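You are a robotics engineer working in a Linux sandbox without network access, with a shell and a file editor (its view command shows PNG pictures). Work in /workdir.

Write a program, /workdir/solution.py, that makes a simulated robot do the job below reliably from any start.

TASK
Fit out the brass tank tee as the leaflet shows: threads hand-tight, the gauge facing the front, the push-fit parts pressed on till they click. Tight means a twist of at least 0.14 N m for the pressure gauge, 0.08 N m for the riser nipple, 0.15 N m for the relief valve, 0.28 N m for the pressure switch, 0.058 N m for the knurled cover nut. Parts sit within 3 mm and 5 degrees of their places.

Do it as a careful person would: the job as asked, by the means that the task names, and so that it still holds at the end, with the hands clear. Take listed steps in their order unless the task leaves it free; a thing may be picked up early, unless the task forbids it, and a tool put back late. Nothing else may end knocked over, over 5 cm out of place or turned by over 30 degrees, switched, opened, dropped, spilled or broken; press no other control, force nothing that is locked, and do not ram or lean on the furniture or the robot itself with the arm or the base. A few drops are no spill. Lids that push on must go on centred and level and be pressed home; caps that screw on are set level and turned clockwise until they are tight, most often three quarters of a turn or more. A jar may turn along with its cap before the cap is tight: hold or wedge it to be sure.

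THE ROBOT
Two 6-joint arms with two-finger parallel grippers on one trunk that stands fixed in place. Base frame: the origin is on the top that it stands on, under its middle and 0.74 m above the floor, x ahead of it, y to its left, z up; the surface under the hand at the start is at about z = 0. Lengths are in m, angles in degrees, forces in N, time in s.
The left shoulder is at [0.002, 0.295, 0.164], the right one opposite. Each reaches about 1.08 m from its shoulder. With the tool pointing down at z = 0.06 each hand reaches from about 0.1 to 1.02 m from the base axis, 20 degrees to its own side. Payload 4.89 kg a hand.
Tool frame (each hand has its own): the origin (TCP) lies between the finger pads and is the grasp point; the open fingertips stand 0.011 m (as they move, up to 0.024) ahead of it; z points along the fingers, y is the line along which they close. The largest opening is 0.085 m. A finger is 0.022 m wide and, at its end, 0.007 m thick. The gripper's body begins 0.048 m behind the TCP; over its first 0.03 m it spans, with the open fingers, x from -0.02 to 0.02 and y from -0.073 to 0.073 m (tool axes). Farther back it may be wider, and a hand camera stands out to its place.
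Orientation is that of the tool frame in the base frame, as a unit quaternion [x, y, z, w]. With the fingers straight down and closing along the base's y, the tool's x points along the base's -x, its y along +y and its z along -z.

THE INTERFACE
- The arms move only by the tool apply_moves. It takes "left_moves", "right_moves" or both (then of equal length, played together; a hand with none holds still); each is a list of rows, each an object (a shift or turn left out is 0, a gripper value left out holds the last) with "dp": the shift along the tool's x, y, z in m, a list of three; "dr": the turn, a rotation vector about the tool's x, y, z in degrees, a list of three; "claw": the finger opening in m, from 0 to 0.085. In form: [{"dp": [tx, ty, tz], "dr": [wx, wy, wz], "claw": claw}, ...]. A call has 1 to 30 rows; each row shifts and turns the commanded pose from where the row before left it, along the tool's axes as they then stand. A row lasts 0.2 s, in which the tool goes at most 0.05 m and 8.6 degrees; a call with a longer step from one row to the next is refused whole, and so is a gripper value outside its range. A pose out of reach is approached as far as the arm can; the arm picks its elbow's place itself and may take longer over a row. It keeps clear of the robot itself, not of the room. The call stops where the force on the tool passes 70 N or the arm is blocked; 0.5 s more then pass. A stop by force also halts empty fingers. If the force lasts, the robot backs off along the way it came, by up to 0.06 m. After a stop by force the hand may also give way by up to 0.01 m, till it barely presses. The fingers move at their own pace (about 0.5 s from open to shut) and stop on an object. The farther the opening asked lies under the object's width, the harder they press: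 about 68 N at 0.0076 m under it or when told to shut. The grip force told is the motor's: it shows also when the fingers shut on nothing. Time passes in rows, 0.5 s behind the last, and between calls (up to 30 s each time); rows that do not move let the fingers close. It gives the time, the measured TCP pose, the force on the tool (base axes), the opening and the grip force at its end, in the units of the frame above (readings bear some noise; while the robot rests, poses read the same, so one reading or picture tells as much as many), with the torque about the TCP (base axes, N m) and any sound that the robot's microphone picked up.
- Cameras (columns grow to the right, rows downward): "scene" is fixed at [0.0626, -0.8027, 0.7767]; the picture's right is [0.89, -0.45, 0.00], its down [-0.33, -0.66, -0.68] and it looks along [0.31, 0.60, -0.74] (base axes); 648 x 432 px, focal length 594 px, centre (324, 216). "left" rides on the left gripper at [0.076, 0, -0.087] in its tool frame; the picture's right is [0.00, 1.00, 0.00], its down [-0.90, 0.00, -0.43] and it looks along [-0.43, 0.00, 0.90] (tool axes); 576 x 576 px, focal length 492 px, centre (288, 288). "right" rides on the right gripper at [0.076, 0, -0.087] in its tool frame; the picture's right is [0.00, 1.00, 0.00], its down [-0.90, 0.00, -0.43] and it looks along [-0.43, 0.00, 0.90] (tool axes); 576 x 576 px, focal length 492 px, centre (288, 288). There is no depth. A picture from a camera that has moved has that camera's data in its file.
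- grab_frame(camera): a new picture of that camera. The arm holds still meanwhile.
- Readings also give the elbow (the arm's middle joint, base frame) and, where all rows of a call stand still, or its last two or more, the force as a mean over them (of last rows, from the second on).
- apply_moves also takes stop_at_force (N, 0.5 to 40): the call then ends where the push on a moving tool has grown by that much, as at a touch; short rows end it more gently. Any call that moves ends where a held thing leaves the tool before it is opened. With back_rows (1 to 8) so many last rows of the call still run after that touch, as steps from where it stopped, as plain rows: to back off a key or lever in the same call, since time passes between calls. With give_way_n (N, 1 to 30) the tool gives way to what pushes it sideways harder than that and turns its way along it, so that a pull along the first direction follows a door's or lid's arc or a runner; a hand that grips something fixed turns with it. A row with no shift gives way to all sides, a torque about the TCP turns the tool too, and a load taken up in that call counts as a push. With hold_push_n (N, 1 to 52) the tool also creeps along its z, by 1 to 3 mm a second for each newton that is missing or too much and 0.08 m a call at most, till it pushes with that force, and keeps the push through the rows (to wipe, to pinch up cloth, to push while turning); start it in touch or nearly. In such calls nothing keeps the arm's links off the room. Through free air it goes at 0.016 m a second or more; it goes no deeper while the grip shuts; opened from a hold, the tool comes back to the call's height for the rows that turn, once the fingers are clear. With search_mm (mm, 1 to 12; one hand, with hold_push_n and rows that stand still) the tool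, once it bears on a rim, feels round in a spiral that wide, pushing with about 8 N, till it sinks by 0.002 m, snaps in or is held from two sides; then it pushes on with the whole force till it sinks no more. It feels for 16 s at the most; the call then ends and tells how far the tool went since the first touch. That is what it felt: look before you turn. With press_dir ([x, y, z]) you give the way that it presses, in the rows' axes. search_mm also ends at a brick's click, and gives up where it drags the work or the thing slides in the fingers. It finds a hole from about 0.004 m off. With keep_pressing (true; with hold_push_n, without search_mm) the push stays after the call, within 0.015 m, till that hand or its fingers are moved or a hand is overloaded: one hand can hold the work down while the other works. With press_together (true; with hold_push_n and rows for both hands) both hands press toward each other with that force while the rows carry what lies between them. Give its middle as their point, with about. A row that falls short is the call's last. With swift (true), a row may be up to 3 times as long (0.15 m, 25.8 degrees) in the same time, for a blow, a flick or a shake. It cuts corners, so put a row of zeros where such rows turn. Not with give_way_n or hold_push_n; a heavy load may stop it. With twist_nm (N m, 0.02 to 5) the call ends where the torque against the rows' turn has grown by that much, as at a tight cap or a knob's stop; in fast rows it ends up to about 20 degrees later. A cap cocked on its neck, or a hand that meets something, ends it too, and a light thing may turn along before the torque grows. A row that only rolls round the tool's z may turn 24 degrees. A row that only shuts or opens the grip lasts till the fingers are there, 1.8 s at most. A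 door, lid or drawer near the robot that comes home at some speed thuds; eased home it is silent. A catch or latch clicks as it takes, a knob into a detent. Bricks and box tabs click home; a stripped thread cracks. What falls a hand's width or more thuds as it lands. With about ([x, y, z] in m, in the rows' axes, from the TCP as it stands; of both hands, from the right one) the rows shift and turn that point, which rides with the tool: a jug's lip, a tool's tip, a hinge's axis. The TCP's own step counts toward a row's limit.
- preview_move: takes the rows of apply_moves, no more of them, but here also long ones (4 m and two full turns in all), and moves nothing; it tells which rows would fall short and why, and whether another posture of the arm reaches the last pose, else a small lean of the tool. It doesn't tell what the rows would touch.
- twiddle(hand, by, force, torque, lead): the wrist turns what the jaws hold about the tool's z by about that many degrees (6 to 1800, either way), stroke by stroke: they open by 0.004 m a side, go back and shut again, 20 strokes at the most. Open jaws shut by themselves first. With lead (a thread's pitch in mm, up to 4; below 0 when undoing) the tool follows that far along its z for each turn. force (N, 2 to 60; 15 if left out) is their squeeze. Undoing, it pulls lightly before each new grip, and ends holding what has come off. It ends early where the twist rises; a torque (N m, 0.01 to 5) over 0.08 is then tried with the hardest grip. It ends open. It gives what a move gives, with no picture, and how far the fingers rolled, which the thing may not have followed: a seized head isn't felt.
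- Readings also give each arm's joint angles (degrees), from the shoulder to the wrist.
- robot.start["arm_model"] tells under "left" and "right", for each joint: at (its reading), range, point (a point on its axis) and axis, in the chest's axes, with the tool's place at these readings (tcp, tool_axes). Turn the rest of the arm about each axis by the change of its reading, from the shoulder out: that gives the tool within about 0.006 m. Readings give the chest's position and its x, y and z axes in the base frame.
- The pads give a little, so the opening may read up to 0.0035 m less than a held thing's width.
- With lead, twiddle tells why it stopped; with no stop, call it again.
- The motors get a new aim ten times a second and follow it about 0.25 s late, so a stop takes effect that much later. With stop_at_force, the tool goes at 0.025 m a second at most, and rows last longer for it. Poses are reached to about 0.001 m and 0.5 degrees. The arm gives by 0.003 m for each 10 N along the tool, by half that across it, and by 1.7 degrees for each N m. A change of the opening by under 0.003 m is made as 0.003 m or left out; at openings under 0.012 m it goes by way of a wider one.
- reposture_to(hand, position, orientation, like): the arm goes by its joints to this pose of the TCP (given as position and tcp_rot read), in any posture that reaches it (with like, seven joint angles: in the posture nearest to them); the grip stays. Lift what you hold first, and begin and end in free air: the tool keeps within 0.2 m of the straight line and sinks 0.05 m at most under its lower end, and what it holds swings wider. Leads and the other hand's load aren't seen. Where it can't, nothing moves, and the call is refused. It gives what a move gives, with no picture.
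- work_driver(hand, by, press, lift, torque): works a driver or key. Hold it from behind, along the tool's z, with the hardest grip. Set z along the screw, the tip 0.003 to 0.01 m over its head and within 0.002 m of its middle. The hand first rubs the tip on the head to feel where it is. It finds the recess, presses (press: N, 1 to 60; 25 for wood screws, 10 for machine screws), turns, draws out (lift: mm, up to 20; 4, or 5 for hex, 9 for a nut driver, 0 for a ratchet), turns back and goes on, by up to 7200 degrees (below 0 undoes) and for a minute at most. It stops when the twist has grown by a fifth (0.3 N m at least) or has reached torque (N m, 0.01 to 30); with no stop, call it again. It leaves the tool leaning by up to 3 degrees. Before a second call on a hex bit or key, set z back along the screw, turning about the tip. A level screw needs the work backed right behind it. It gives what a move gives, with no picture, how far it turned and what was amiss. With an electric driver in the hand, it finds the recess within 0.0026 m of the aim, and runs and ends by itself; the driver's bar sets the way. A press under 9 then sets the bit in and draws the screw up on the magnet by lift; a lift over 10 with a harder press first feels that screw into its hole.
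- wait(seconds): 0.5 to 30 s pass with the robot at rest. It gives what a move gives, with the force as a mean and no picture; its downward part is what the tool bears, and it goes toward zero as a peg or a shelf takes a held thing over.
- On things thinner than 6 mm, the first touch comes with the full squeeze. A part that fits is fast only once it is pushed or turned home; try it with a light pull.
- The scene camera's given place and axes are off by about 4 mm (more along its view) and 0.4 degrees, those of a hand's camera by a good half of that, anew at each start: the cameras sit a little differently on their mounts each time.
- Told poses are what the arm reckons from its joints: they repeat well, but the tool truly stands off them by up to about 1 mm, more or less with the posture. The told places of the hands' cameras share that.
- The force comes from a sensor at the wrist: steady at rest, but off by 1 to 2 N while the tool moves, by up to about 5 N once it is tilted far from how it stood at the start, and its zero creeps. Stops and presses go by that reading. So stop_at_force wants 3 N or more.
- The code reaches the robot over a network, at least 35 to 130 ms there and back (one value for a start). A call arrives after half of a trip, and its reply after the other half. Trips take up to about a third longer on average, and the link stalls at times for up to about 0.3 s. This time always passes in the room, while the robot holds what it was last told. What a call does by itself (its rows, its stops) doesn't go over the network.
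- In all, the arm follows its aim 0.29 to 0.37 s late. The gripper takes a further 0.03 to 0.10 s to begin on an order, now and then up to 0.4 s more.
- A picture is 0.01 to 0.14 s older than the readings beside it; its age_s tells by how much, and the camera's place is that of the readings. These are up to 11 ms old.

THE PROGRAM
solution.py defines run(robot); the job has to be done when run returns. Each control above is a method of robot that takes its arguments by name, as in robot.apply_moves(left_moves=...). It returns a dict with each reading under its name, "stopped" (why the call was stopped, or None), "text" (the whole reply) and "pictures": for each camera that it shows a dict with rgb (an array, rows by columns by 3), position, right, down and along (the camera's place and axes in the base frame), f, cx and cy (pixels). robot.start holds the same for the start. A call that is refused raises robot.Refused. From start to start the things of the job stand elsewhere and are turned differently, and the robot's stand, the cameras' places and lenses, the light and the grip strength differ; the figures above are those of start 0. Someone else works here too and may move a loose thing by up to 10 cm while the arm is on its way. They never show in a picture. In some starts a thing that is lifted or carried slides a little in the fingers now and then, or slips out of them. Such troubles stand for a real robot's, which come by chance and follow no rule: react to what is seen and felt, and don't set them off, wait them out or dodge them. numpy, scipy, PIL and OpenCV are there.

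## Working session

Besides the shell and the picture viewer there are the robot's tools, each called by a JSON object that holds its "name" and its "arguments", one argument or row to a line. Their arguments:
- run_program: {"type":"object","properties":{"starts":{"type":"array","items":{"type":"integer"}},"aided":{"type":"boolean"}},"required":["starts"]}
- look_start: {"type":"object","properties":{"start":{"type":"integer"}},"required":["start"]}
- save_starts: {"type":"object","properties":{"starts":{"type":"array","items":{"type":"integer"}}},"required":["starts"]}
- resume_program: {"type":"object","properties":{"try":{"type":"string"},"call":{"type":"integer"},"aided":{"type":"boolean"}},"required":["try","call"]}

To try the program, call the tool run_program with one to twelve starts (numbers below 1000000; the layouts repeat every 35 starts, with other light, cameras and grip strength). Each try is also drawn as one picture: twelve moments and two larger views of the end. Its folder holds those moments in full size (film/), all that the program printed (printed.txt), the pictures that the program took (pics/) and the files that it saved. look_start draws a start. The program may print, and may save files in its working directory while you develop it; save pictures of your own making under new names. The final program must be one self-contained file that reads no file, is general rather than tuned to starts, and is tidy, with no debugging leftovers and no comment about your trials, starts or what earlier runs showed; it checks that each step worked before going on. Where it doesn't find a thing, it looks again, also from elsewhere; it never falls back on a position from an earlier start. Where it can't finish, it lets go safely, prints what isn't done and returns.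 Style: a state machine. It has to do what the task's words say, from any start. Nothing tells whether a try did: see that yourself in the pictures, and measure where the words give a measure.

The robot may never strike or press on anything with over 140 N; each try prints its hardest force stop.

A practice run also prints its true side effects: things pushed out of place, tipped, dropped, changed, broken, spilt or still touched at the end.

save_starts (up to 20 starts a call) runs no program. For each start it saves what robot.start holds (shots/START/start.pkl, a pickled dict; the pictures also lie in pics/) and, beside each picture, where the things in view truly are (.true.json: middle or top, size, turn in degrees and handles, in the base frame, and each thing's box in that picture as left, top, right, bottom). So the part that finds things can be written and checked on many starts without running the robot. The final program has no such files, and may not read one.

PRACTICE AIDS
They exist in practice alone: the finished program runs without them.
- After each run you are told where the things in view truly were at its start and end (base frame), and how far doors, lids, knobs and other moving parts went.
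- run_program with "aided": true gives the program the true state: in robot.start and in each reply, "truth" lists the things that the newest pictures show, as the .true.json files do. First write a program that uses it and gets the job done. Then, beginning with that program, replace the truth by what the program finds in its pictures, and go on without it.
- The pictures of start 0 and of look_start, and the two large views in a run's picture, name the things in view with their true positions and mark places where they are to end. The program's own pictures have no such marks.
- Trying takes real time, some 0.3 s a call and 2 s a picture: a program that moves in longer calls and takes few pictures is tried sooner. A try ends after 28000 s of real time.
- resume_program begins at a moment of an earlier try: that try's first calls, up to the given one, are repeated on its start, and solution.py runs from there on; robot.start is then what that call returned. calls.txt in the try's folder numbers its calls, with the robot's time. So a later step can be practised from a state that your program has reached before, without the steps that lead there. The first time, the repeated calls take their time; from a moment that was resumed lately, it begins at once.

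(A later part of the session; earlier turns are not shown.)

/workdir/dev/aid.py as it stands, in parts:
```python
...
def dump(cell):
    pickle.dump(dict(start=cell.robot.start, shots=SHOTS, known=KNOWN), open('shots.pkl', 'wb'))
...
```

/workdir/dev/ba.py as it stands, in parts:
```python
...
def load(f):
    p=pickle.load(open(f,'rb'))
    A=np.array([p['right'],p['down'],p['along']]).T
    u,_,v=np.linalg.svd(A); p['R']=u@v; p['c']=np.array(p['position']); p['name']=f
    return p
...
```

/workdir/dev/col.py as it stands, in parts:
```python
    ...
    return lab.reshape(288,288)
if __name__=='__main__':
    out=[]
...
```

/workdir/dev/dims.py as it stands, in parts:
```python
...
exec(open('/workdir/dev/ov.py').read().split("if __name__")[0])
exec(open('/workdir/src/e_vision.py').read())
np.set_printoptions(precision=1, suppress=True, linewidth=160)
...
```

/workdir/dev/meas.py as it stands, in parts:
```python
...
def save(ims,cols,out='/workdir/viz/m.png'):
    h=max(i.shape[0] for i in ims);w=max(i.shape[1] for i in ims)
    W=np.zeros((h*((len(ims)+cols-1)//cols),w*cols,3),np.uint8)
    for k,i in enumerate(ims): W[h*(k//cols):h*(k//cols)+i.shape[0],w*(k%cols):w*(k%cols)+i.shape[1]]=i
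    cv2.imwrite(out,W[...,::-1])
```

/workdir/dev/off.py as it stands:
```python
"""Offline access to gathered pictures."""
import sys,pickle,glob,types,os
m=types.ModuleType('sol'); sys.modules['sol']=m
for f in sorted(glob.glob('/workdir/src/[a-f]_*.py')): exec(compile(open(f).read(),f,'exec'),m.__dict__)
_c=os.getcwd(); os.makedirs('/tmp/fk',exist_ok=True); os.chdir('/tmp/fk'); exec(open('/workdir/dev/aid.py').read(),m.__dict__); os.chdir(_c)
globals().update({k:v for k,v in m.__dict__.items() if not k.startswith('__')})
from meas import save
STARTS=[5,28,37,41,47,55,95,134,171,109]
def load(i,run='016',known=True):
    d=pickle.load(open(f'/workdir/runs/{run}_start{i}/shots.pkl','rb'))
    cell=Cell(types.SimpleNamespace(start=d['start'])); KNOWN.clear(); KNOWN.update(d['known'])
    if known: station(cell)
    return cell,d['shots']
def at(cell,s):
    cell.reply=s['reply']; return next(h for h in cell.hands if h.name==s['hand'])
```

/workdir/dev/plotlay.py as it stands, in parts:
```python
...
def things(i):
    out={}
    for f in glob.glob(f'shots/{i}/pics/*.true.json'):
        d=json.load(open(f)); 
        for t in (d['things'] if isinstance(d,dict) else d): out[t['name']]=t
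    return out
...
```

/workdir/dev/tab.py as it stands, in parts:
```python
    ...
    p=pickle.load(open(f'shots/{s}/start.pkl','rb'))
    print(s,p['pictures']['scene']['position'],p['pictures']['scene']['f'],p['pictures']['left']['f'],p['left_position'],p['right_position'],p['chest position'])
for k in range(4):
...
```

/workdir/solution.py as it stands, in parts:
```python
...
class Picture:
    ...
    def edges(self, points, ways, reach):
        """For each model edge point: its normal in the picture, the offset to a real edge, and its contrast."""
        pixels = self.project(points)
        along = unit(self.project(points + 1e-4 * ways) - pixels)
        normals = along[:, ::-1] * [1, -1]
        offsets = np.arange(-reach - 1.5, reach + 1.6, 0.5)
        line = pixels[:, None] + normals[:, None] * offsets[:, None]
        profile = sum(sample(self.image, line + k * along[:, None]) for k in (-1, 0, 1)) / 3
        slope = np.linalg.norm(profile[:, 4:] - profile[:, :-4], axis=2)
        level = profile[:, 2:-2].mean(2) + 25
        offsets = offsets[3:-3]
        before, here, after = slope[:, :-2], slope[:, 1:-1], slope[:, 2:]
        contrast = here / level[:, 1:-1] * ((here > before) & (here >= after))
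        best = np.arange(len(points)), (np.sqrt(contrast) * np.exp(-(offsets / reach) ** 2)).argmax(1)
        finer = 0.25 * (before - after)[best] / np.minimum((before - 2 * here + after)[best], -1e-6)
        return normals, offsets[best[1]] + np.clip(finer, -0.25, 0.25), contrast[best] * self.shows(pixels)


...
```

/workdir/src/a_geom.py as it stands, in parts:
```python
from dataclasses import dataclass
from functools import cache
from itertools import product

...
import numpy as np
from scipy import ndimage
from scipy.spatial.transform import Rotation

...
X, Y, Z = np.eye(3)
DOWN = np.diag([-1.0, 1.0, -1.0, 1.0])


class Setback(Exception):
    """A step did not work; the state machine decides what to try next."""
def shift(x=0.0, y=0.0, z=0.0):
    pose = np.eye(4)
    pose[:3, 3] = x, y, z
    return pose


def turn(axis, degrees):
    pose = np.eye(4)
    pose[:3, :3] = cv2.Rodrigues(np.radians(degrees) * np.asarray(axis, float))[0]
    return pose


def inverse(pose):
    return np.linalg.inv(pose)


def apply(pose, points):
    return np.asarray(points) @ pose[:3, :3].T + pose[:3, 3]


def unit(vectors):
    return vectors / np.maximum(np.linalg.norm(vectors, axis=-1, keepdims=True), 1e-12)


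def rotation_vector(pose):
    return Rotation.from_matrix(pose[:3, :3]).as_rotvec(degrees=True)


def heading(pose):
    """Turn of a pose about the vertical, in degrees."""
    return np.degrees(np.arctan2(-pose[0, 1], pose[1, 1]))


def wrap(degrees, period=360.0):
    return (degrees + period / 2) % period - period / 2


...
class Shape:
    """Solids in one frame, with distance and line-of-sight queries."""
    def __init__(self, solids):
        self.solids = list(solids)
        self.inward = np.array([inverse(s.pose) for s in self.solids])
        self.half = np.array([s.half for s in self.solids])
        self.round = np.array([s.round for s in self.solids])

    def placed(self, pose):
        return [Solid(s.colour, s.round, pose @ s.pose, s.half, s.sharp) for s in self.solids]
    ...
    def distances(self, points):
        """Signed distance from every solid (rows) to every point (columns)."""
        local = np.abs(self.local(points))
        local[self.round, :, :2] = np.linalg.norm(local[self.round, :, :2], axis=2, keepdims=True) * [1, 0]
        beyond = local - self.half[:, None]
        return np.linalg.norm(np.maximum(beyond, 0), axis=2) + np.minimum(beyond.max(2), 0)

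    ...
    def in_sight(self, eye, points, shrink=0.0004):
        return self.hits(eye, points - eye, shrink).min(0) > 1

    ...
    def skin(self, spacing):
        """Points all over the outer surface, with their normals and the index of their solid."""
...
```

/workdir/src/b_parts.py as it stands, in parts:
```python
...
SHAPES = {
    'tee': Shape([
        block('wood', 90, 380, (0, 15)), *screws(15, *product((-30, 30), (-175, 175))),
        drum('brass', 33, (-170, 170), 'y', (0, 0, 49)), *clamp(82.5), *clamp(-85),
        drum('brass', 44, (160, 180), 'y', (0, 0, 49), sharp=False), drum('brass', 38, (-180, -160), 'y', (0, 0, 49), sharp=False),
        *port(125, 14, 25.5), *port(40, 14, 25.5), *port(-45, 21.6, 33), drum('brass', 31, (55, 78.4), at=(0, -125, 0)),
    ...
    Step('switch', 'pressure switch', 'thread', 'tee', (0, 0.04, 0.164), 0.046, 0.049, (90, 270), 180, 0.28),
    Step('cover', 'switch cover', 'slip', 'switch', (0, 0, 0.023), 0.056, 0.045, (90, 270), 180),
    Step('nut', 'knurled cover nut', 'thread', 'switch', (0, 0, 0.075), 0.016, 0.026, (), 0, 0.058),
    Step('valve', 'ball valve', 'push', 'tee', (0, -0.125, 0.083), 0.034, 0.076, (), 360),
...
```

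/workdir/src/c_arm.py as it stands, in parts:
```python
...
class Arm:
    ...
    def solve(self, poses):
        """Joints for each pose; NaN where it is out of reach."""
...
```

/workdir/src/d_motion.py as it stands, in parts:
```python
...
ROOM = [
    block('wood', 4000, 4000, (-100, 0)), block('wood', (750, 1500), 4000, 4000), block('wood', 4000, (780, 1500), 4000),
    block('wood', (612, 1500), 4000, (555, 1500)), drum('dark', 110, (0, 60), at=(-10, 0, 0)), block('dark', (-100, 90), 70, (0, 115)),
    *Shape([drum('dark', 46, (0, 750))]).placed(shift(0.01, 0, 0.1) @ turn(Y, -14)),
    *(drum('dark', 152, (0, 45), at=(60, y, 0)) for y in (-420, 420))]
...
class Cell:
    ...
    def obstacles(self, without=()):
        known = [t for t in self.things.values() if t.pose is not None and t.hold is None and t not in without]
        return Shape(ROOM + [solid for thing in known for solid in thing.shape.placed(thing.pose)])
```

View /workdir/viz/m.png

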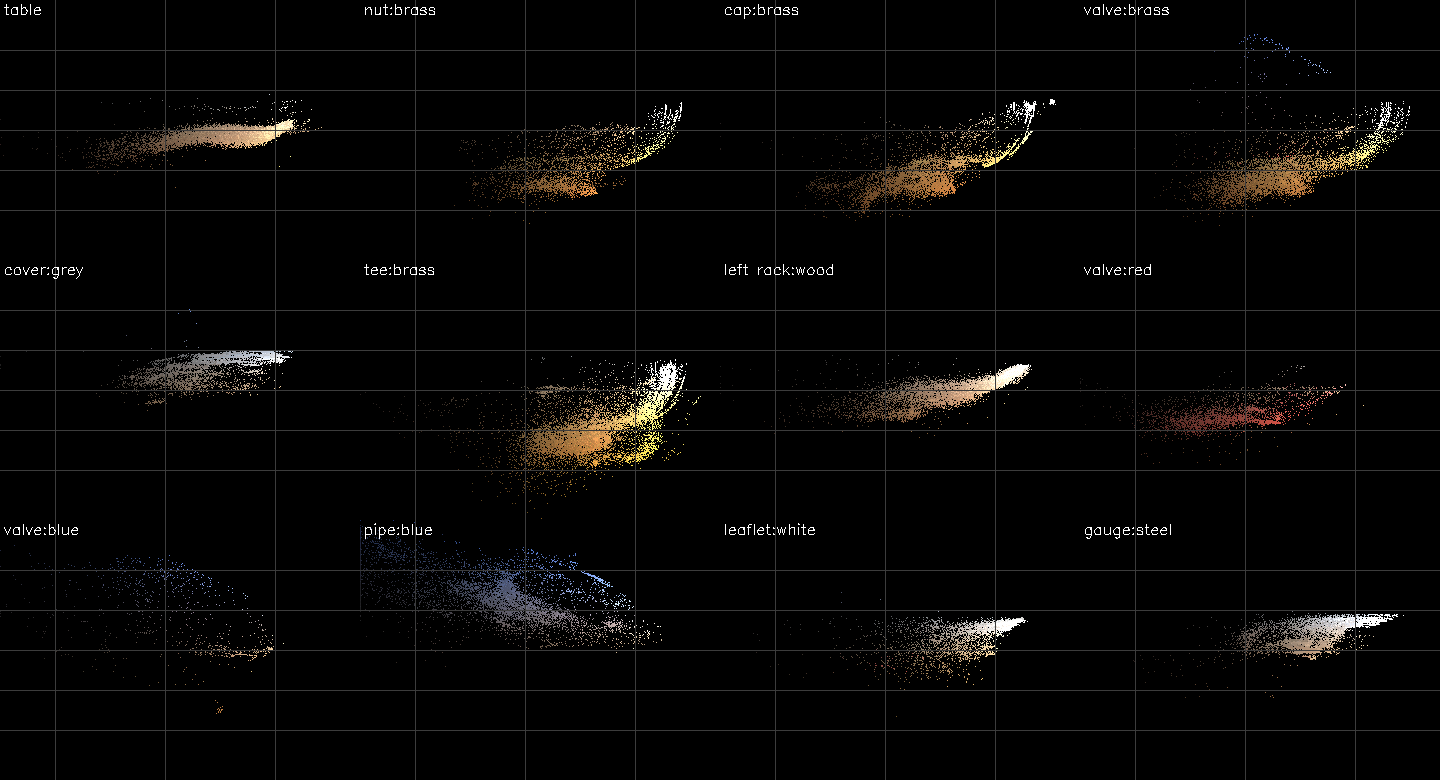

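```bash
cd /workdir; cat > /tmp/p.py <<'E'
import pickle,numpy as np,cv2
D=pickle.load(open('/tmp/col.pkl','rb'))
names=sorted({n for d in D for n in d[4]})
for n in names:
    Q=[]
    for i,k,tag,h,d in D:
        if n in d and 'table' in d and len(d['table'])>500:
            L=np.log(d['table']+8); lum=L.mean(1); ref=np.median(L[lum>np.median(lum)],0)
            q=np.log(d[n][:300]+8)-ref; x=(q[:,0]+q[:,1])/2; Q.append(np.c_[x,q[:,2]-x,q[:,0]-q[:,1]])
    if Q and n: 
        Q=np.concatenate(Q); print(f'{n:16}',*[' '.join(f'{v:5.2f}' for v in np.percentile(Q[:,j],[3,15,50,85,97]))+' |' for j in range(3)])
R=[]
for i,k,tag,h,d in D:
    if 'table' in d and len(d['table'])>500:
        L=np.log(d['table']+8); lum=L.mean(1); q=np.median(L[lum>np.median(lum)],0); x=(q[0]+q[1])/2; R.append([x,q[2]-x,q[0]-q[1]])
print(np.percentile(R,[0,5,50,95,100],axis=0).round(2))
E
python /tmp/p.py
```

```text
cap:brass        -1.46 -1.04 -0.55  0.22  0.36 | -0.88 -0.74 -0.53  0.18  0.36 | -0.16 -0.11  0.22  0.35  0.44 |
cover:dark       -3.13 -2.96 -2.24 -0.67 -0.16 |  0.11  0.25  0.36  0.45  0.50 | -0.26 -0.20 -0.14 -0.03  0.06 |
cover:grey       -1.18 -0.90 -0.47 -0.02  0.05 |  0.01  0.14  0.37  0.44  0.47 | -0.22 -0.19 -0.15 -0.02  0.05 |
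gauge:brass      -1.70 -1.53 -0.84 -0.64 -0.60 | -0.96 -0.77 -0.72 -0.60 -0.46 |  0.28  0.30  0.32  0.38  0.44 |
gauge:dark       -2.09 -1.70 -1.13 -0.20  0.21 | -0.03  0.06  0.26  0.38  0.44 | -0.19 -0.15 -0.06  0.05  0.10 |
gauge:steel      -0.98 -0.60 -0.34 -0.04  0.21 | -0.04  0.01  0.22  0.37  0.41 | -0.18 -0.14 -0.05  0.06  0.09 |
leaflet:grey     -1.15 -0.78 -0.45 -0.32  0.18 | -0.18 -0.09  0.24  0.30  0.37 | -0.15 -0.12 -0.08  0.10  0.16 |
leaflet:white    -0.79 -0.31  0.09  0.16  0.22 | -0.11  0.18  0.31  0.35  0.37 | -0.17 -0.15 -0.12 -0.05  0.09 |
left rack:grey   -1.88 -0.92 -0.54  0.02  0.17 | -0.04  0.18  0.31  0.42  0.46 | -0.21 -0.17 -0.11 -0.05  0.13 |
left rack:wood   -1.12 -0.68 -0.00  0.16  0.24 | -0.30 -0.10  0.10  0.22  0.28 | -0.11 -0.08 -0.02  0.14  0.23 |
nipple:brass     -1.62 -0.92 -0.43 -0.24  0.15 | -0.92 -0.68 -0.54 -0.29  0.13 | -0.06  0.13  0.25  0.32  0.45 |
nut:brass        -1.31 -0.99 -0.60 -0.03  0.35 | -0.81 -0.73 -0.49 -0.07  0.24 | -0.13 -0.01  0.19  0.31  0.37 |
pipe:blue        -2.85 -2.10 -1.18 -0.72 -0.19 |  0.20  0.41  0.68  0.99  1.28 | -0.61 -0.41 -0.23 -0.07  0.00 |
relief:brass     -1.40 -0.89 -0.51 -0.30  0.10 | -0.82 -0.68 -0.51 -0.29  0.07 | -0.03  0.14  0.25  0.32  0.39 |
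relief:red       -1.47 -1.22 -0.60 -0.17  0.17 | -0.53 -0.38 -0.22  0.13  0.29 | -0.03  0.21  0.81  0.95  1.05 |
right rack:grey  -1.43 -1.06 -0.38  0.20  0.27 | -0.00  0.10  0.23  0.41  0.46 | -0.24 -0.16 -0.08  0.03  0.10 |
right rack:wood  -1.14 -0.63 -0.06  0.13  0.21 | -0.29 -0.12  0.10  0.20  0.26 | -0.10 -0.07 -0.01  0.15  0.24 |
robot            -2.17 -1.70 -1.07 -0.08  0.08 | -0.24 -0.08  0.05  0.28  0.42 | -0.19 -0.09  0.02  0.10  0.23 |
room:dark        -1.92 -1.41 -0.90 -0.11  0.05 | -0.14 -0.04  0.23  0.52  0.59 | -0.23 -0.19 -0.06  0.05  0.14 |
switch:dark      -2.02 -1.67 -1.13 -0.55  0.07 | -0.28  0.13  0.32  0.40  0.44 | -0.21 -0.17 -0.11 -0.00  0.10 |
switch:steel     -1.32 -0.80 -0.13  0.11  0.22 |  0.01  0.14  0.34  0.42  0.44 | -0.21 -0.18 -0.13 -0.01  0.06 |
table            -1.06 -0.51 -0.09  0.03  0.09 | -0.19 -0.10 -0.03  0.03  0.07 | -0.03 -0.01  0.03  0.10  0.17 |
tee:brass        -1.02 -0.74 -0.36  0.18  0.34 | -0.91 -0.74 -0.53 -0.05  0.25 | -0.14 -0.05  0.17  0.29  0.35 |
tee:copper       -1.07 -0.88 -0.65 -0.50 -0.22 | -0.77 -0.67 -0.57 -0.45 -0.14 |  0.07  0.38  0.50  0.55  0.59 |
tee:dark         -2.00 -1.72 -0.94 -0.64  0.04 | -0.67 -0.26  0.31  0.39  0.42 | -0.17 -0.16 -0.11  0.08  0.23 |
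tee:grey         -0.98 -0.49 -0.22  0.04  0.20 | -0.19  0.06  0.34  0.45  0.46 | -0.21 -0.19 -0.13 -0.02  0.15 |
tee:shade        -2.32 -1.46 -0.71  0.26  0.37 | -1.06 -0.88 -0.42  0.21  0.30 | -0.15 -0.11  0.34  0.74  0.96 |
tee:steel        -0.57 -0.28  0.03  0.19  0.25 |  0.08  0.29  0.34  0.39  0.42 | -0.18 -0.16 -0.13 -0.11  0.00 |
tee:wood         -1.53 -0.75 -0.02  0.11  0.19 | -0.41 -0.16  0.00  0.09  0.15 | -0.08 -0.05  0.00  0.14  0.27 |
valve:blue       -2.10 -1.53 -0.93 -0.31 -0.06 | -0.27 -0.04  0.45  0.97  1.10 | -0.50 -0.38 -0.06  0.08  0.18 |
valve:brass      -1.32 -1.06 -0.67 -0.06  0.30 | -0.85 -0.73 -0.55 -0.21  0.26 | -0.13  0.02  0.22  0.34  0.42 |
valve:red        -1.87 -1.55 -1.18 -0.78 -0.41 | -0.54 -0.44 -0.35 -0.17  0.02 |  0.05  0.38  0.78  0.92  0.98 |
valve:white      -2.66 -2.08 -0.78 -0.01  0.16 | -0.65 -0.32  0.02  0.20  0.28 | -0.13 -0.09  0.02  0.26  0.61 |
[[ 4.67 -0.44  0.08]
 [ 4.99 -0.4   0.1 ]
 [ 5.21 -0.36  0.15]
 [ 5.39 -0.29  0.18]
 [ 5.45 -0.26  0.27]]
```

```bash
cd /workdir; python - <<'E'
import re
s=open('src/a_geom.py').read()
s=s.replace("from scipy import ndimage\n","from scipy.spatial import ConvexHull\n")
s=s.replace("from functools import cache\n","from functools import cache, cached_property\n")
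s+='''
    @cached_property
    def middle(self):
        points = self.skin(self.size / 20)[0]
        return points.mean(0)

    @cached_property
    def size(self):
        return np.linalg.norm(np.ptp(np.concatenate([apply(s.pose, s.half * [[1], [-1]]) for s in self.solids]), axis=0))

    @cached_property
    def rests(self):
        """The poses in which it can stand or lie on a flat top at the origin, upright first."""
        points = np.concatenate([apply(s.pose, s.half * (RING if s.round else CUBE)) for s in self.solids])
        planes = ConvexHull(points).equations
        heights = -planes @ np.r_[self.middle, 1]
        feet = self.middle + heights[:, None] * planes[:, :3]
        steady = (feet @ planes[:, :3].T + planes[:, 3]).max(1) < 0.0002
        plain = all(s.round and abs(s.pose[2, 2]) > 0.99 and np.hypot(*s.pose[:2, 3]) < 1e-6 for s in self.solids)
        rests = [np.eye(4)]
        for plane in planes[steady][np.argsort(heights[steady])]:
            up = -plane[:3]
            if all(abs(up[2] - rest[2, 2]) > 0.2 if plain else up @ rest[2, :3] < 0.9 for rest in rests):
                tip = turn(Y, -np.degrees(np.arccos(np.clip(up[2], -1, 1)))) @ turn(Z, -np.degrees(np.arctan2(up[1], up[0])))
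                rests.append(shift(z=-plane[3]) @ tip)
        return rests
'''
s=s.replace("DOWN = np.diag([-1.0, 1.0, -1.0, 1.0])\n","""DOWN = np.diag([-1.0, 1.0, -1.0, 1.0])
CUBE = np.array(list(product((-1, 1), repeat=3)))
RING = np.array([(np.cos(a), np.sin(a), end) for a in np.radians(range(0, 360, 15)) for end in (-1, 1)])
""")
open('src/a_geom.py','w').write(s)
s=open('src/b_parts.py').read()
s=s.replace("(0, 0, 0.023), 0.056","(0, 0, 0.028), 0.056").replace("(0, 0, 0.075), 0.016","(0, 0, 0.083), 0.016")
open('src/b_parts.py','w').write(s)
E
cat > src/e_vision.py <<'E'


# ---------------------------------------------------------------- seeing

# Spans of lightness, blueness and redness, as logarithms relative to the bench's wood.
TINTS = {
    'brass': ((-2.2, 0.3), (-2.0, -0.3), (-0.2, 0.55)),
    'grey': ((-1.4, 0.6), (0.14, 0.6), (-0.3, 0.0)),
    'dark': ((-4.0, -0.7), (0.05, 0.7), (-0.35, 0.08)),
    'blue': ((-3.0, 0.1), (0.52, 2.0), (-1.0, 0.05)),
    'red': ((-2.2, 0.1), (-0.7, 0.3), (0.55, 1.5)),
}
# How far a fitted pose may be expected to move: along x, y, z in m and about them in degrees.
ON_BENCH = (0.01, 0.01, 0.0002, 0.1, 0.1, 15)
TIPPED = (0.01, 0.01, 0.001, 6, 6, 15)
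MOUNTING = (0.002, 0.002, 0.002, 0.3, 0.3, 0.3)


def sample(image, pixels):
    flat = np.asarray(pixels, np.float32).reshape(-1, 2)
    rows = np.resize(flat, (-(-len(flat) // 1024), 1024, 2))
    values = cv2.remap(image, rows, None, cv2.INTER_LINEAR, borderMode=cv2.BORDER_REPLICATE)
    return values.reshape(-1, *image.shape[2:])[:len(flat)].reshape(pixels.shape[:-1] + image.shape[2:])


def nudge(step):
    """A shift by step[:3] and a turn by step[3:] degrees."""
    return shift(*step[:3]) @ turn(step[3:], 1)


def deviation(pose, other):
    """The step that takes one pose to the other, in the axes of the first."""
    between_them = inverse(pose) @ other
    return np.r_[between_them[:3, 3], rotation_vector(between_them)]


class Picture:
    """A hand camera's picture, with the balls of the robot as it stood."""

    def __init__(self, data, hand):
        self.image = cv2.GaussianBlur(data['rgb'].astype(np.float32), (0, 0), 0.6)
        self.hand, self.tool = hand, hand.measured
        self.told = shift(*data['position'])
        self.told[:3, :3] = Rotation.from_matrix(np.c_[data['right'], data['down'], data['along']]).as_matrix()
        self.focal, self.centre = data['f'], np.array([data['cx'], data['cy']]) - 0.5
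        centres, radii = zip(*(arm.balls(arm.joints) for arm in hand.cell.hands))
        self.balls, self.radii = np.concatenate(centres, axis=1)[0], np.concatenate(radii) + 0.0015

    @property
    def pose(self):
        return self.told @ self.hand.mount

    @property
    def eye(self):
        return self.pose[:3, 3]

    @cached_property
    def tints(self):
        """For each colour, how well each pixel fits it, from 0 to 1."""
        smooth = cv2.GaussianBlur(self.image, (0, 0), 0.8)
        red, green, blue = np.log(smooth + 8).transpose(2, 0, 1)
        traits = np.stack([(red + green) / 2, blue - (red + green) / 2, red - green], axis=2)
        wood = traits[(np.abs(traits[..., 1:] - [-0.38, 0.17]) < [0.2, 0.15]).all(2)]
        if len(wood):
            traits -= np.median(wood[wood[:, 0] >= np.median(wood[:, 0])], axis=0)
        traits[..., 1] -= 0.15 * np.minimum(traits[..., 0] + 0.5, 0) * (traits[..., 1] < 0)
        maps = {}
        for name, spans in TINTS.items():
            low, high = np.array(spans, np.float32).T
            maps[name] = np.clip(0.5 + (np.minimum(traits - low, high - traits) / np.float32([0.4, 0.16, 0.1])).min(2), 0, 1)
        maps['brass'] = np.maximum(maps['brass'], np.clip((smooth[..., 0] - 236) / 18, 0, 0.7))
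        return maps

    def project(self, points):
        local = (points - self.eye) @ self.pose[:3, :3]
        return local[..., :2] / np.maximum(local[..., 2:], 1e-3) * self.focal + self.centre

    def frames(self, pixels):
        return ((pixels > 3) & (pixels < np.array(self.image.shape[1::-1]) - 4)).all(-1)

    def shows(self, points, others):
        """Whether points lie in the picture, hidden neither by the robot nor by other things."""
        away = np.linalg.norm(self.balls - self.eye, axis=1) > self.radii + 0.02
        balls, radii, rays = self.balls[away] - self.eye, self.radii[away], points - self.eye
        along = unit(rays) @ balls.T
        inside = radii ** 2 - (balls ** 2).sum(1) + along ** 2
        hidden = (inside > 0) & (along > 0) & (along - np.sqrt(np.abs(inside)) < np.linalg.norm(rays, axis=1)[:, None])
        return self.frames(self.project(points)) & ~hidden.any(1) & others.in_sight(self.eye, points)

    def spots(self, colour, height, spacing):
        """Grid points at a height on which the picture shows a colour."""
        pixels = 2.0 * np.argwhere(self.tints[colour][::2, ::2] > 0.75)[:, ::-1]
        rays = np.c_[(pixels - self.centre) / self.focal, np.ones(len(pixels))] @ self.pose[:3, :3].T
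        rays = rays[unit(rays)[:, 2] < -0.25]
        points = self.eye + rays * (height - self.eye[2]) / rays[:, 2:]
        return np.unique(np.round(points * [1, 1, 0] / spacing), axis=0) * spacing + height * Z

    def colouring(self, shape, poses, others=None):
        """How well the colours agree with a shape at each pose, from -1 to 1; what is hidden counts 0."""
        points, normals, owners = shape.skin(shape.size / 9)
        colours = np.array([solid.colour for solid in shape.solids])[owners]
        total, weight = np.zeros(len(poses)), np.full(len(poses), 1e-9)
        turns = poses[:, :3, :3].transpose(0, 2, 1)
        for colour in set(colours) & set(TINTS):
            placed = points[colours == colour] @ turns + poses[:, None, :3, 3]
            facing = np.maximum((normals[colours == colour] @ turns * unit(self.eye - placed)).sum(2), 0)
            pixels = self.project(placed)
            shown = self.frames(pixels) if others is None else self.shows(placed.reshape(-1, 3), others).reshape(facing.shape)
            total += (facing * shown * (2 * sample(self.tints[colour], pixels) - 1)).sum(1)
            weight += facing.sum(1)
        return total / weight

    def edges(self, points, ways, reach):
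        """For each model edge point: its normal in the picture, the offset to a real edge, and its contrast."""
        pixels = self.project(points)
        along = unit(self.project(points + 1e-4 * ways) - pixels)
        normals = along[:, ::-1] * [1, -1]
        offsets = np.arange(-reach - 1.5, reach + 1.6, 0.5)
        line = pixels[:, None] + normals[:, None] * offsets[:, None]
        profile = sum(sample(self.image, line + k * along[:, None]) for k in (-1, 0, 1)) / 3
        slope = np.linalg.norm(profile[:, 4:] - profile[:, :-4], axis=2)
        level = profile[:, 2:-2].mean(2) + 25
        offsets = offsets[3:-3]
        before, here, after = slope[:, :-2], slope[:, 1:-1], slope[:, 2:]
        contrast = here / level[:, 1:-1] * ((here > before) & (here >= after))
        best = np.arange(len(points)), (np.sqrt(contrast) * np.exp(-(offsets / reach) ** 2)).argmax(1)
        finer = 0.25 * (before - after)[best] / np.minimum((before - 2 * here + after)[best], -1e-6)
        return normals, offsets[best[1]] + np.clip(finer, -0.25, 0.25), contrast[best]

    def outline(self, shape, pose, others):
        """The points and directions of a shape's edges that the picture shows."""
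        distance = np.linalg.norm(apply(pose, shape.middle) - self.eye)
        points, ways = shape.outline(apply(inverse(pose), self.eye), round(max(3 * distance / self.focal, shape.size / 120), 4))
        points, ways = apply(pose, points), ways @ pose[:3, :3].T
        shown = self.shows(points, others)
        return points[shown], ways[shown]

    def leverage(self, points, normals, frame):
        """Pixels that edge points move along their normals for a unit of each of a frame's six freedoms."""
        moved = [apply(frame @ nudge(step) @ inverse(frame), points) for step in 1e-4 * np.eye(6)]
        return ((self.project(np.array(moved)) - self.project(points)) * normals).sum(2).T / 1e-4

    def support(self, shape, pose, others):
        """The share of a shape's outline on which the picture has an edge."""
        points, ways = self.outline(shape, pose, others)
        if len(points) < 12:
            return 0.0
        _, offsets, contrast = self.edges(points, ways, 4)
        return np.mean(np.exp(-(offsets / 1.5) ** 2) * np.clip(contrast / 0.15, 0, 1))


def fit(shape, pose, pictures, others, spread, axes=np.eye(4), reaches=(9, 6, 4, 3, 2.5), calibrate=False):
    """Move a shape till its outline lies on the edges in the pictures; with calibrate, the camera's mount too."""
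    frame = shift(*apply(pose, shape.middle) - axes[:3, 3]) @ axes
    hand, state = pictures[0].hand, np.zeros(12)
    stiffness = np.diag(1 / np.r_[spread, MOUNTING if calibrate else np.full(6, 1e-9)] ** 2)
    state[6:] = calibrate * deviation(np.eye(4), hand.mount)
    fitted = pose
    for reach in reaches:
        rows, offsets, weights = [], [], []
        for picture in pictures:
            points, ways = picture.outline(shape, fitted, others)
            if len(points):
                normals, offset, contrast = picture.edges(points, ways, reach)
                rows.append(np.c_[picture.leverage(points, normals, frame), -picture.leverage(points, normals, picture.pose)])
                offsets.append(offset)
                weights.append(np.clip(contrast / 0.25, 0, 1) * min(1, 60 / len(points)))
        if not rows:
            break
        rows, offsets, weights, step = np.concatenate(rows), np.concatenate(offsets), np.concatenate(weights), np.zeros(12)
        for _ in range(6):
            weighted = rows.T * weights / (1 + ((offsets - rows @ step) / (0.3 * reach)) ** 2) ** 2
            step = np.linalg.solve(weighted @ rows + stiffness, weighted @ offsets - stiffness @ state)
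        state += step
        fitted = frame @ nudge(state[:6]) @ inverse(frame) @ pose
        if calibrate:
            hand.mount = nudge(state[6:])
    return fitted


def sightings(shape, rests, picture, others, allowed):
    """Poses at which a picture seems to show a shape in one of its rests: (score, pose), the best first."""
    colours = [solid.colour for solid in shape.solids]
    colours = [colours[owner] for owner in shape.skin(shape.size / 20)[2]]
    colour, spacing = max(TINTS, key=colours.count), min(shape.size / 9, 0.015)
    poses = []
    for rest in rests:
        spots = picture.spots(colour, apply(rest, shape.middle)[2], spacing)
        spots = spots[allowed(spots)]
        spots = spots[picture.shows(spots, others)]
        for yaw in range(0, 360, 360 if shape.plain and abs(rest[2, 2]) > 0.99 else 20):
            turned = turn(Z, yaw) @ rest
            poses.append(np.tile(turned, (len(spots), 1, 1)))
            poses[-1][:, :3, 3] += spots - apply(turned, shape.middle)
    poses = np.concatenate(poses)
    if not len(poses):
        return []
    scores = np.concatenate([picture.colouring(shape, poses[k:k + 2000]) for k in range(0, len(poses), 2000)])
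    found, tried = [], []
    for index in np.argsort(-scores)[:min(300, (scores > -0.2).sum())]:
        pose, centre = poses[index], apply(poses[index], shape.middle)
        if len(tried) == 10 or sum(np.linalg.norm(centre - other) < shape.size / 2 for other in tried) >= (1 if shape.plain else 4):
            continue
        tried.append(centre)
        for scale in (1, 0.6, 0.3):
            steps = scale * CUBE3 * [spacing / 2, spacing / 2, 8]
            centre = apply(pose, shape.middle)
            near = np.array([shift(x, y) @ shift(*centre) @ turn(Z, yaw) @ shift(*-centre) @ pose for x, y, yaw in steps])
            pose = near[picture.colouring(shape, near).argmax()]
        pose = fit(shape, pose, [picture], others, ON_BENCH if abs(pose[2, 2]) > 0.99 else TIPPED)
        if others.distances(apply(pose, shape.skin(shape.size / 9)[0])).min() > -0.006:
            found.append((picture.colouring(shape, pose[None], others)[0], picture.support(shape, pose, others), pose))
    return sorted(found, key=lambda sighting: -sighting[0] - sighting[1])
E
python - <<'E'
s=open('/workdir/src/a_geom.py').read()
s=s.replace("""        plain = all(s.round and abs(s.pose[2, 2]) > 0.99 and np.hypot(*s.pose[:2, 3]) < 1e-6 for s in self.solids)
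""","").replace("if plain else","if self.plain else")
s=s.replace("""        self.round = np.array([s.round for s in self.solids])
""","""        self.round = np.array([s.round for s in self.solids])
        self.plain = self.round.all() and np.allclose(self.inward[:, :2, 2:], 0)
""")
s=s.replace("RING =","CUBE3 = np.array(list(product((0, -1, 1), repeat=3)))\nRING =")
open('/workdir/src/a_geom.py','w').write(s)
s=open('/workdir/src/b_parts.py').read()
s=s.replace("'steel'","'grey'").replace("'white'","'grey'")
open('/workdir/src/b_parts.py','w').write(s)
E
cat > /tmp/v2.py <<'E'
import sys; sys.path.insert(0,'/workdir/dev')
from off import *
for n in list(SHAPES)[4:]:
    S=SHAPES[n]; print(n,round(S.size,3),S.middle,S.plain,[(r[2,:3].round(1).tolist(),round(apply(r,S.middle)[2]*1000)) for r in S.rests][:12], len(S.skin(S.size/9)[0]))
ims=[]
for i,k in ((5,1),(5,4),(37,5),(37,6),(95,9),(41,7),(134,3),(171,2)):
    cell,shots=load(i); s=shots[k]; P=Picture(s['pic'],at(cell,s)); t=P.tints
    m=t['brass'][...,None]*[255,200,0]+t['grey'][...,None]*[150,150,150]+t['dark'][...,None]*[0,80,0]+t['blue'][...,None]*[0,0,255]+t['red'][...,None]*[255,0,0]
    ims+=[cv2.resize(a,None,fx=.55,fy=.55,interpolation=cv2.INTER_AREA) for a in (s['pic']['rgb'],np.clip(m,0,255).astype(np.uint8))]
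save(ims,4)
E
python /tmp/v2.py
```

```text
gauge 0.097 [-0.0004  0.      0.0436] False [([0.0, 0.0, 1.0], 44), ([-1.0, 0.0, -0.0], 11), ([1.0, 0.0, 0.0], 12), ([-0.1, 0.9, 0.4], 25), ([-0.1, -0.9, 0.4], 25), ([-0.1, -0.8, -0.6], 30), ([-0.1, 0.8, -0.6], 30), ([-0.1, 0.4, -0.9], 31), ([-0.1, -0.4, -0.9], 31)] 109
nipple 0.104 [0.    0.    0.051] True [([0.0, 0.0, 1.0], 51), ([0.4, 0.9, 0.0], 7), ([0.0, 0.0, -1.0], 51)] 38
relief 0.089 [-0.0017  0.      0.0374] False [([0.0, 0.0, 1.0], 37), ([0.2, 1.0, -0.0], 14), ([0.2, -1.0, -0.0], 14), ([-0.4, -0.9, -0.0], 15), ([-0.4, 0.9, -0.0], 15), ([-0.8, 0.6, -0.0], 16), ([-0.8, -0.6, -0.0], 16), ([-1.0, -0.1, -0.0], 16), ([1.0, 0.0, 0.0], 20), ([0.9, -0.4, -0.3], 23), ([0.9, 0.4, -0.3], 23), ([0.8, -0.4, 0.4], 24)] 126
switch 0.135 [-0.      0.      0.0305] False [([0.0, 0.0, 1.0], 31), ([-1.0, 0.0, -0.3], 25), ([1.0, 0.0, -0.3], 25), ([0.7, 0.0, 0.7], 29), ([-0.7, 0.0, 0.7], 29), ([0.0, 0.4, 0.9], 32), ([0.0, -0.4, 0.9], 32), ([0.0, -0.8, -0.6], 36), ([0.0, 0.8, -0.6], 36), ([-0.0, 0.0, -1.0], 57)] 106
cover 0.115 [ 0.    -0.     0.026] False [([0.0, 0.0, 1.0], 26), ([0.0, 0.0, -1.0], 26), ([-1.0, -0.0, 0.0], 28), ([1.0, 0.0, 0.0], 28), ([0.0, 1.0, 0.0], 43), ([0.0, -1.0, 0.0], 43)] 145
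nut 0.028 [-0.     0.     0.008] True [([0.0, 0.0, 1.0], 8), ([0.4, 0.9, 0.0], 8), ([0.0, 0.0, -1.0], 8)] 142
valve 0.108 [-0.0039 -0.      0.041 ] False [([0.0, 0.0, 1.0], 41), ([-0.2, 1.0, 0.0], 18), ([-0.2, -1.0, 0.0], 18), ([-0.8, 0.6, 0.0], 20), ([-0.8, -0.6, 0.0], 20), ([-1.0, -0.1, 0.0], 21), ([0.9, 0.0, -0.5], 30), ([0.9, 0.0, 0.5], 30), ([1.0, 0.0, 0.0], 31), ([0.6, -0.5, -0.6], 35), ([0.6, 0.5, -0.6], 35), ([0.6, -0.5, 0.6], 35)] 144
pipe 0.114 [-0.    -0.     0.055] True [([0.0, 0.0, 1.0], 55), ([-0.9, 0.4, 0.0], 11), ([0.0, 0.0, -1.0], 55)] 80
cap 0.057 [-0.     -0.      0.0154] True [([0.0, 0.0, 1.0], 15), ([0.0, 0.0, -1.0], 15), ([0.6, -0.8, 0.0], 17)] 150
```

View /workdir/viz/m.png

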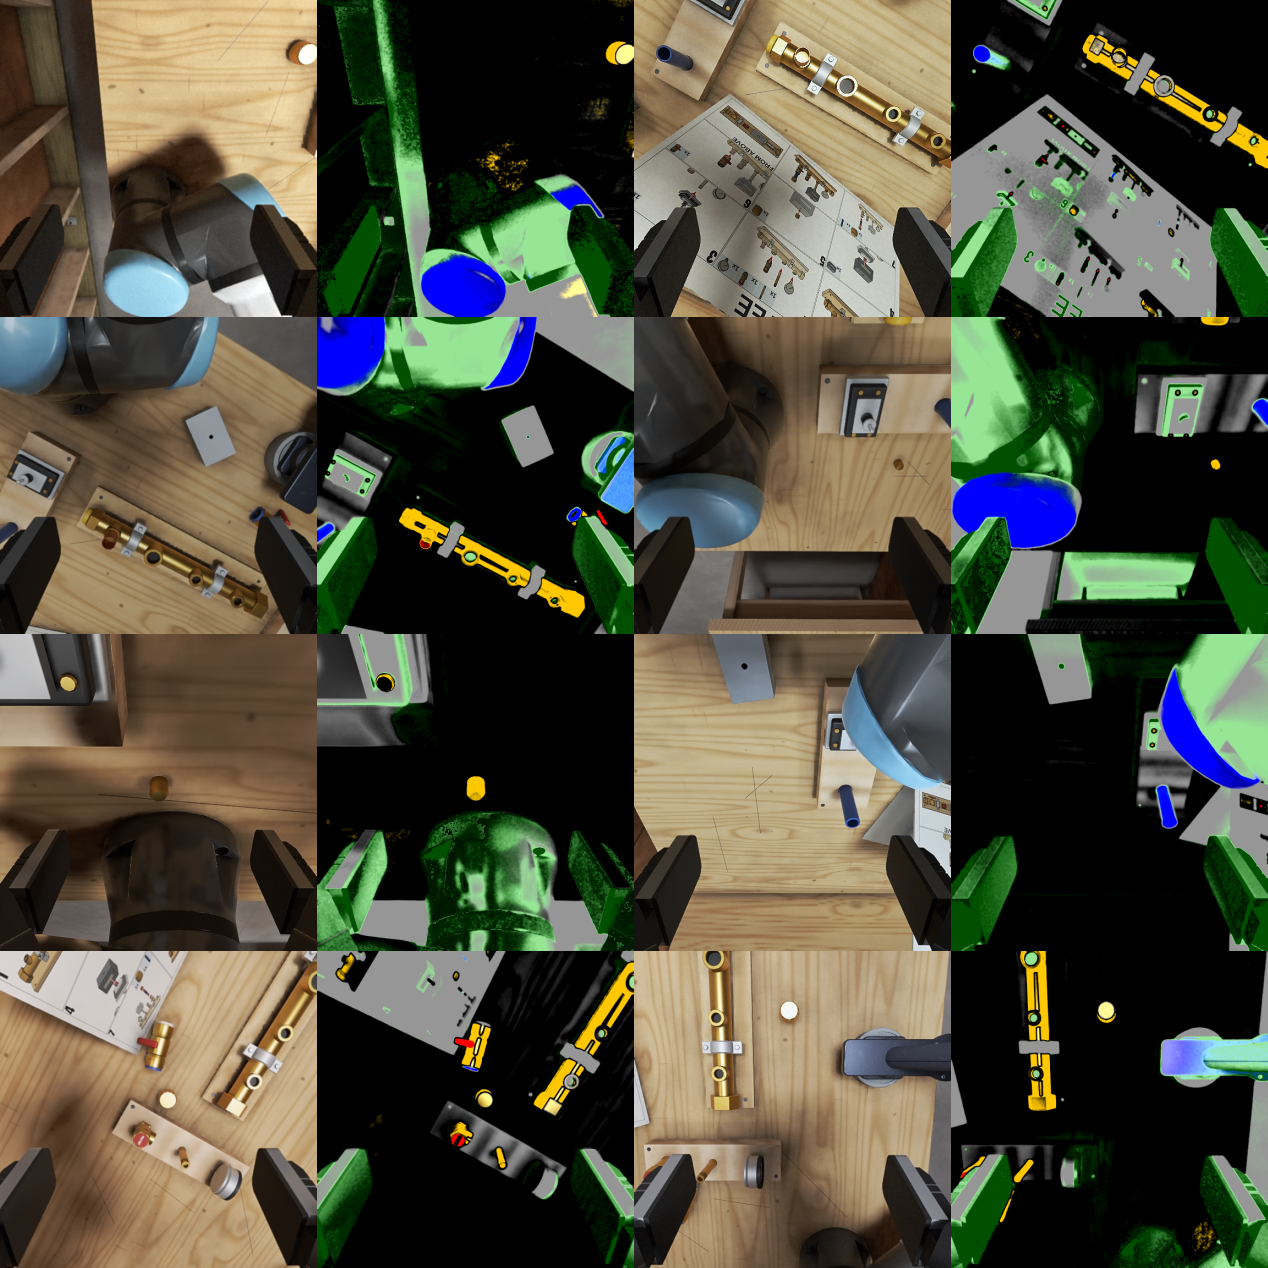

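```bash
cd /workdir; python - <<'E'
s=open('/workdir/src/e_vision.py').read()
s=s.replace("""        traits[..., 1] -= 0.15 * np.minimum(traits[..., 0] + 0.5, 0) * (traits[..., 1] < 0)
""","""        traits[..., 1] += np.interp(traits[..., 0], (-2.0, -0.5, 0.0, 0.3), (0.25, 0, 0, -0.35)) * (traits[..., 1] < 0.05)
""")
s=s.replace("""        maps['brass'] = np.maximum(maps['brass'], np.clip((smooth[..., 0] - 236) / 18, 0, 0.7))
""","""        glare = np.clip((smooth[..., 0] - 236) / 18, 0, 0.7)
        maps['brass'] = cv2.morphologyEx(np.maximum(maps['brass'], glare), cv2.MORPH_CLOSE, np.ones((4, 4)))
""").replace("np.ones((4, 4))","np.ones((3, 3))")
open('/workdir/src/e_vision.py','w').write(s)
E
cat > dev/det.py <<'E'
import os; os.environ['OMP_NUM_THREADS']='1'; os.environ['OPENBLAS_NUM_THREADS']='1'
import sys; sys.path.insert(0,'/workdir/dev')
from off import *
cv2.setNumThreads(1)
def job(i):
    cell,shots=load(i); T=cell.things; tee=T['tee'].pose; out=[]
    allowed=lambda p:(abs(p[:,0]-tee[0,3]-.07)<.43)&(abs(p[:,1]-tee[1,3])<.71)
    for k,s in enumerate(shots):
        if s['tag']=='tee': continue
        P=Picture(s['pic'],at(cell,s))
        for n in sys.argv[1].split(','):
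            t=T[n]
            if t.pose is None or s['tag'] not in('survey',n): continue
            t0=time.time(); rests=t.shape.rests[1:6] if n=='valve' else [shift(z=t.pose[2,3])]
            others=cell.obstacles([t]) if n not in('tee','leaflet') else Shape(ROOM)
            f=sightings(t.shape,rests,P,others,allowed)
            pts=apply(t.pose,t.shape.skin(t.shape.size/9)[0]); vis=P.shows(pts[pts[:,2]>.003],others).mean()
            for c,e,p in f:
                d=apply(p,t.shape.middle)-apply(t.pose,t.shape.middle); a=np.linalg.norm(rotation_vector(inverse(t.pose)@p)) if n in('valve','tee','leaflet') else abs(wrap(heading(p)-heading(t.pose),180))*(n=='cover')
                out.append((i,k,n,s['tag'],c,e,np.linalg.norm(d)*1000,a,vis,p))
            out.append((i,k,n,s['tag'],None,time.time()-t0,0,0,vis,None))
    return out
if __name__=='__main__':
    from multiprocessing import Pool
    R=sum(Pool(2).map(job,STARTS),[]); pickle.dump(R,open('/tmp/det.pkl','wb'))
    for n in sys.argv[1].split(','):
      for tag in('survey',n):
        rows=[r for r in R if r[2]==n and r[3]==tag]; good=[];miss=[];false=[]
        for i,k,*_,vis,p in [r for r in rows if r[4] is None]:
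            f=[r for r in rows if r[:2]==(i,k) and r[4] is not None]; lim=SHAPES[n].size*1000/5
            if f and f[0][6]<lim and f[0][7]<25: good.append((*f[0][4:9],i,k))
            elif vis>.7: miss.append((i,k,round(vis,1),*(np.round(f[0][4:8],2).tolist() if f else [])))
            false+=[(round(r[4]+r[5],2),round(r[4],2),round(r[5],2),i,k,round(r[6])) for r in f if r[6]>lim*3]
        if not rows: continue
        g=np.array(good).reshape(-1,7); full=g[g[:,4]>.7]
        print(n,tag,'good',len(g),'starts',len(set(g[:,5])),'time',round(np.mean([r[5] for r in rows if r[4] is None]),2))
        if len(full): print('   col',np.percentile(full[:,0],[0,10,50]).round(2),'edge',np.percentile(full[:,1],[0,10,50]).round(2),'sum',np.percentile(full[:,0]+full[:,1],[0,10,50]).round(2),'mm',np.percentile(full[:,2],[50,100]).round(1),'deg',np.percentile(full[:,3],[50,100]).round(1))
        print('   miss',str(miss).replace('np.float64','')); print('   false',str(sorted(false)[::-1][:4]).replace('np.float64',''))
E
time python dev/det.py nut,cap,cover,valve
```

```text
nut survey good 16 starts 8 time 0.21
   col [-0.18  0.1   0.37] edge [0.45 0.59 0.67] sum [0.42 0.66 1.06] mm [3.2 5. ] deg [0. 0.]
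   miss [(55, 5, (1.0), 0.19, 0.57, 7.03, 0.0), (134, 7, (1.0), -0.33, 0.53, 7.65, 0.0), (171, 4, (1.0)), (171, 7, (1.0), 0.14, 0.77, 7.1, 0.0)]
   false [((0.99), (0.4), (0.58), 5, 5, 593), ((0.96), (0.33), (0.64), 28, 5, 480), ((0.91), (0.28), (0.63), 28, 5, 480), ((0.9), (0.36), (0.54), 37, 5, 639)]
nut nut good 9 starts 9 time 0.19
   col [0.43 0.44 0.53] edge [0.51 0.56 0.6 ] sum [1.03 1.03 1.11] mm [3.1 3.8] deg [0. 0.]
   miss [(5, 9, (1.0), 0.72, 0.69, 5.61, 0.0)]
   false [((0.32), (-0.0), (0.32), 95, 9, 17), ((0.15), (-0.17), (0.33), 55, 9, 49), ((-0.04), (-0.35), (0.31), 55, 9, 57), ((-0.11), (-0.34), (0.23), 55, 9, 75)]
cap survey good 18 starts 10 time 0.08
   col [0.13 0.2  0.63] edge [0.5  0.53 0.59] sum [0.66 0.77 1.27] mm [3.5 6. ] deg [0. 0.]
   miss [(28, 0, (1.0), -0.03, 0.33, 276.81, 0.0), (28, 1, (1.0)), (37, 0, (1.0)), (37, 1, (1.0), -0.06, 0.34, 181.48, 0.0), (41, 0, (1.0)), (55, 2, (1.0)), (134, 3, (1.0)), (171, 2, (1.0)), (109, 2, (1.0))]
   false [((0.68), (0.01), (0.66), 41, 4, 111), ((0.65), (0.03), (0.62), 95, 5, 201), ((0.58), (-0.08), (0.66), 41, 5, 206), ((0.55), (0.13), (0.42), 37, 5, 203)]
cap cap good 10 starts 10 time 0.26
   col [0.55 0.78 0.83] edge [0.57 0.6  0.65] sum [1.22 1.4  1.47] mm [2.7 4.5] deg [0. 0.]
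   miss []
   false [((0.57), (0.14), (0.43), 134, 11, 159), ((0.53), (-0.11), (0.64), 55, 11, 184), ((0.34), (0.04), (0.3), 55, 11, 188), ((0.33), (-0.1), (0.43), 134, 11, 186)]
cover survey good 19 starts 10 time 0.32
   col [0.49 0.56 0.82] edge [0.33 0.42 0.88] sum [0.93 1.03 1.68] mm [ 3.3 19.9] deg [0.3 4.1]
   miss [(95, 4, (0.8), 0.58, 0.41, 23.63, 0.12), (109, 6, (1.0), 0.92, 0.26, 520.71, 18.7)]
   false [((1.19), (0.92), (0.26), 109, 6, 521), ((1.19), (0.92), (0.26), 109, 6, 521), ((1.19), (0.45), (0.74), 37, 3, 490), ((1.19), (0.45), (0.74), 37, 3, 490)]
cover cover good 10 starts 10 time 0.5
   col [0.5  0.51 0.76] edge [0.21 0.27 0.51] sum [0.71 0.92 1.27] mm [ 2.3 19.5] deg [0.2 4.1]
   miss []
   false [((0.63), (0.36), (0.27), 109, 8, 242), ((0.63), (0.36), (0.27), 109, 8, 242), ((0.54), (0.31), (0.23), 109, 8, 235), ((0.54), (0.31), (0.23), 109, 8, 235)]
valve survey good 15 starts 9 time 0.21
   col [0.3  0.43 0.61] edge [0.65 0.67 0.75] sum [0.99 1.18 1.3 ] mm [3.6 7.1] deg [2.5 5.1]
   miss [(5, 2, (0.9), 0.54, 0.57, 5.91, 151.86), (5, 5, (0.9), 0.46, 0.7, 4.2, 47.43), (41, 2, (1.0), 0.65, 0.67, 7.59, 155.91), (95, 0, (1.0), 0.55, 0.75, 9.55, 153.23)]
   false [((0.52), (0.03), (0.49), 47, 1, 199), ((0.52), (0.03), (0.49), 47, 1, 198), ((0.48), (-0.15), (0.62), 95, 3, 770), ((0.47), (-0.15), (0.62), 95, 3, 770)]
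valve valve good 6 starts 6 time 0.58
   col [0.56 0.62 0.7 ] edge [0.61 0.62 0.64] sum [1.2  1.25 1.35] mm [2.3 4.2] deg [2.6 4.9]
   miss [(5, 10, (0.9), 0.73, 0.55, 7.39, 155.9), (37, 10, (1.0), 0.67, 0.57, 7.45, 156.63), (95, 10, (1.0), 0.4, 0.62, 3.15, 38.33), (134, 10, (1.0), 0.54, 0.5, 3.63, 40.0)]
   false [((0.12), (-0.08), (0.2), 55, 10, 164)]
real	0m48.526s
user	1m14.226s
sys	0m1.000s
```

```bash
cd /workdir; cat > dev/show.py <<'E'
import sys; sys.path.insert(0,'/workdir/dev')
from off import *
def crop(P,shape,poses,size=240,pad=1.5,rgb=None,label=''):
    O=Shape(ROOM[:1]); uv=P.project(apply(poses[0],shape.skin(shape.size/9)[0])); c=(uv.min(0)+uv.max(0))/2; h=np.ptp(uv,axis=0).max()/2*pad+6; k=size/2/h
    M=np.array([[k,0,size/2-k*c[0]],[0,k,size/2-k*c[1]]]); im=cv2.warpAffine((255*(P.image/255)**.8).astype(np.uint8),M,(size,size),flags=cv2.INTER_CUBIC)
    for p,col in zip(poses,((0,255,255),(255,0,255))):
        for u in P.project(P.outline(shape,p,O)[0])@M[:,:2].T+M[:,2]:
            if 0<=u.min() and u.max()<size-2: im[int(u[1]):int(u[1])+2,int(u[0]):int(u[0])+2]=col
    cv2.putText(im,label,(2,12),0,.45,(255,255,255)); return im
if __name__=='__main__':
    R=pickle.load(open('/tmp/det.pkl','rb')); ims=[]
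    for a in sys.argv[1:]:
        n,i,k,*j=a.split(':'); i,k=int(i),int(k); cell,shots=load(i); P=Picture(shots[k]['pic'],at(cell,shots[k]))
        f=[r for r in R if r[:3]==(i,k,n) and r[4] is not None]
        if j and j[0]=='f': f=[r for r in f if r[6]>60]
        ims.append(crop(P,SHAPES[n],[f[0][9] if f and j!=['t'] else cell.things[n].pose],label=a))
    save(ims,6)
E
python - <<'E'
import pickle
R=pickle.load(open('/tmp/det.pkl','rb'))
print([(r[0],r[1],round(r[6]),round(r[5],2)) for r in R if r[2]=='cover' and r[4] is not None and 8<r[6]<40 and r[3]=='cover'])
E
python dev/show.py valve:5:10 valve:37:10 valve:95:10 valve:134:10 valve:41:2 valve:5:5 nut:5:5:f nut:28:5:f nut:55:5 nut:171:4 nut:134:7 nut:5:9 cap:28:1 cap:55:2 cap:41:4 cover:109:6 cover:37:3:f cover:95:4 cover:95:8 cover:109:8 cover:41:8 cover:55:8 cover:134:8 cover:171:8
```

```text
[(5, 8, 11, np.float64(0.3)), (5, 8, 11, np.float64(0.3)), (5, 8, 10, np.float64(0.29)), (5, 8, 10, np.float64(0.28)), (95, 8, 12, np.float64(0.29)), (95, 8, 12, np.float64(0.28)), (109, 8, 20, np.float64(0.21)), (109, 8, 19, np.float64(0.21))]
```

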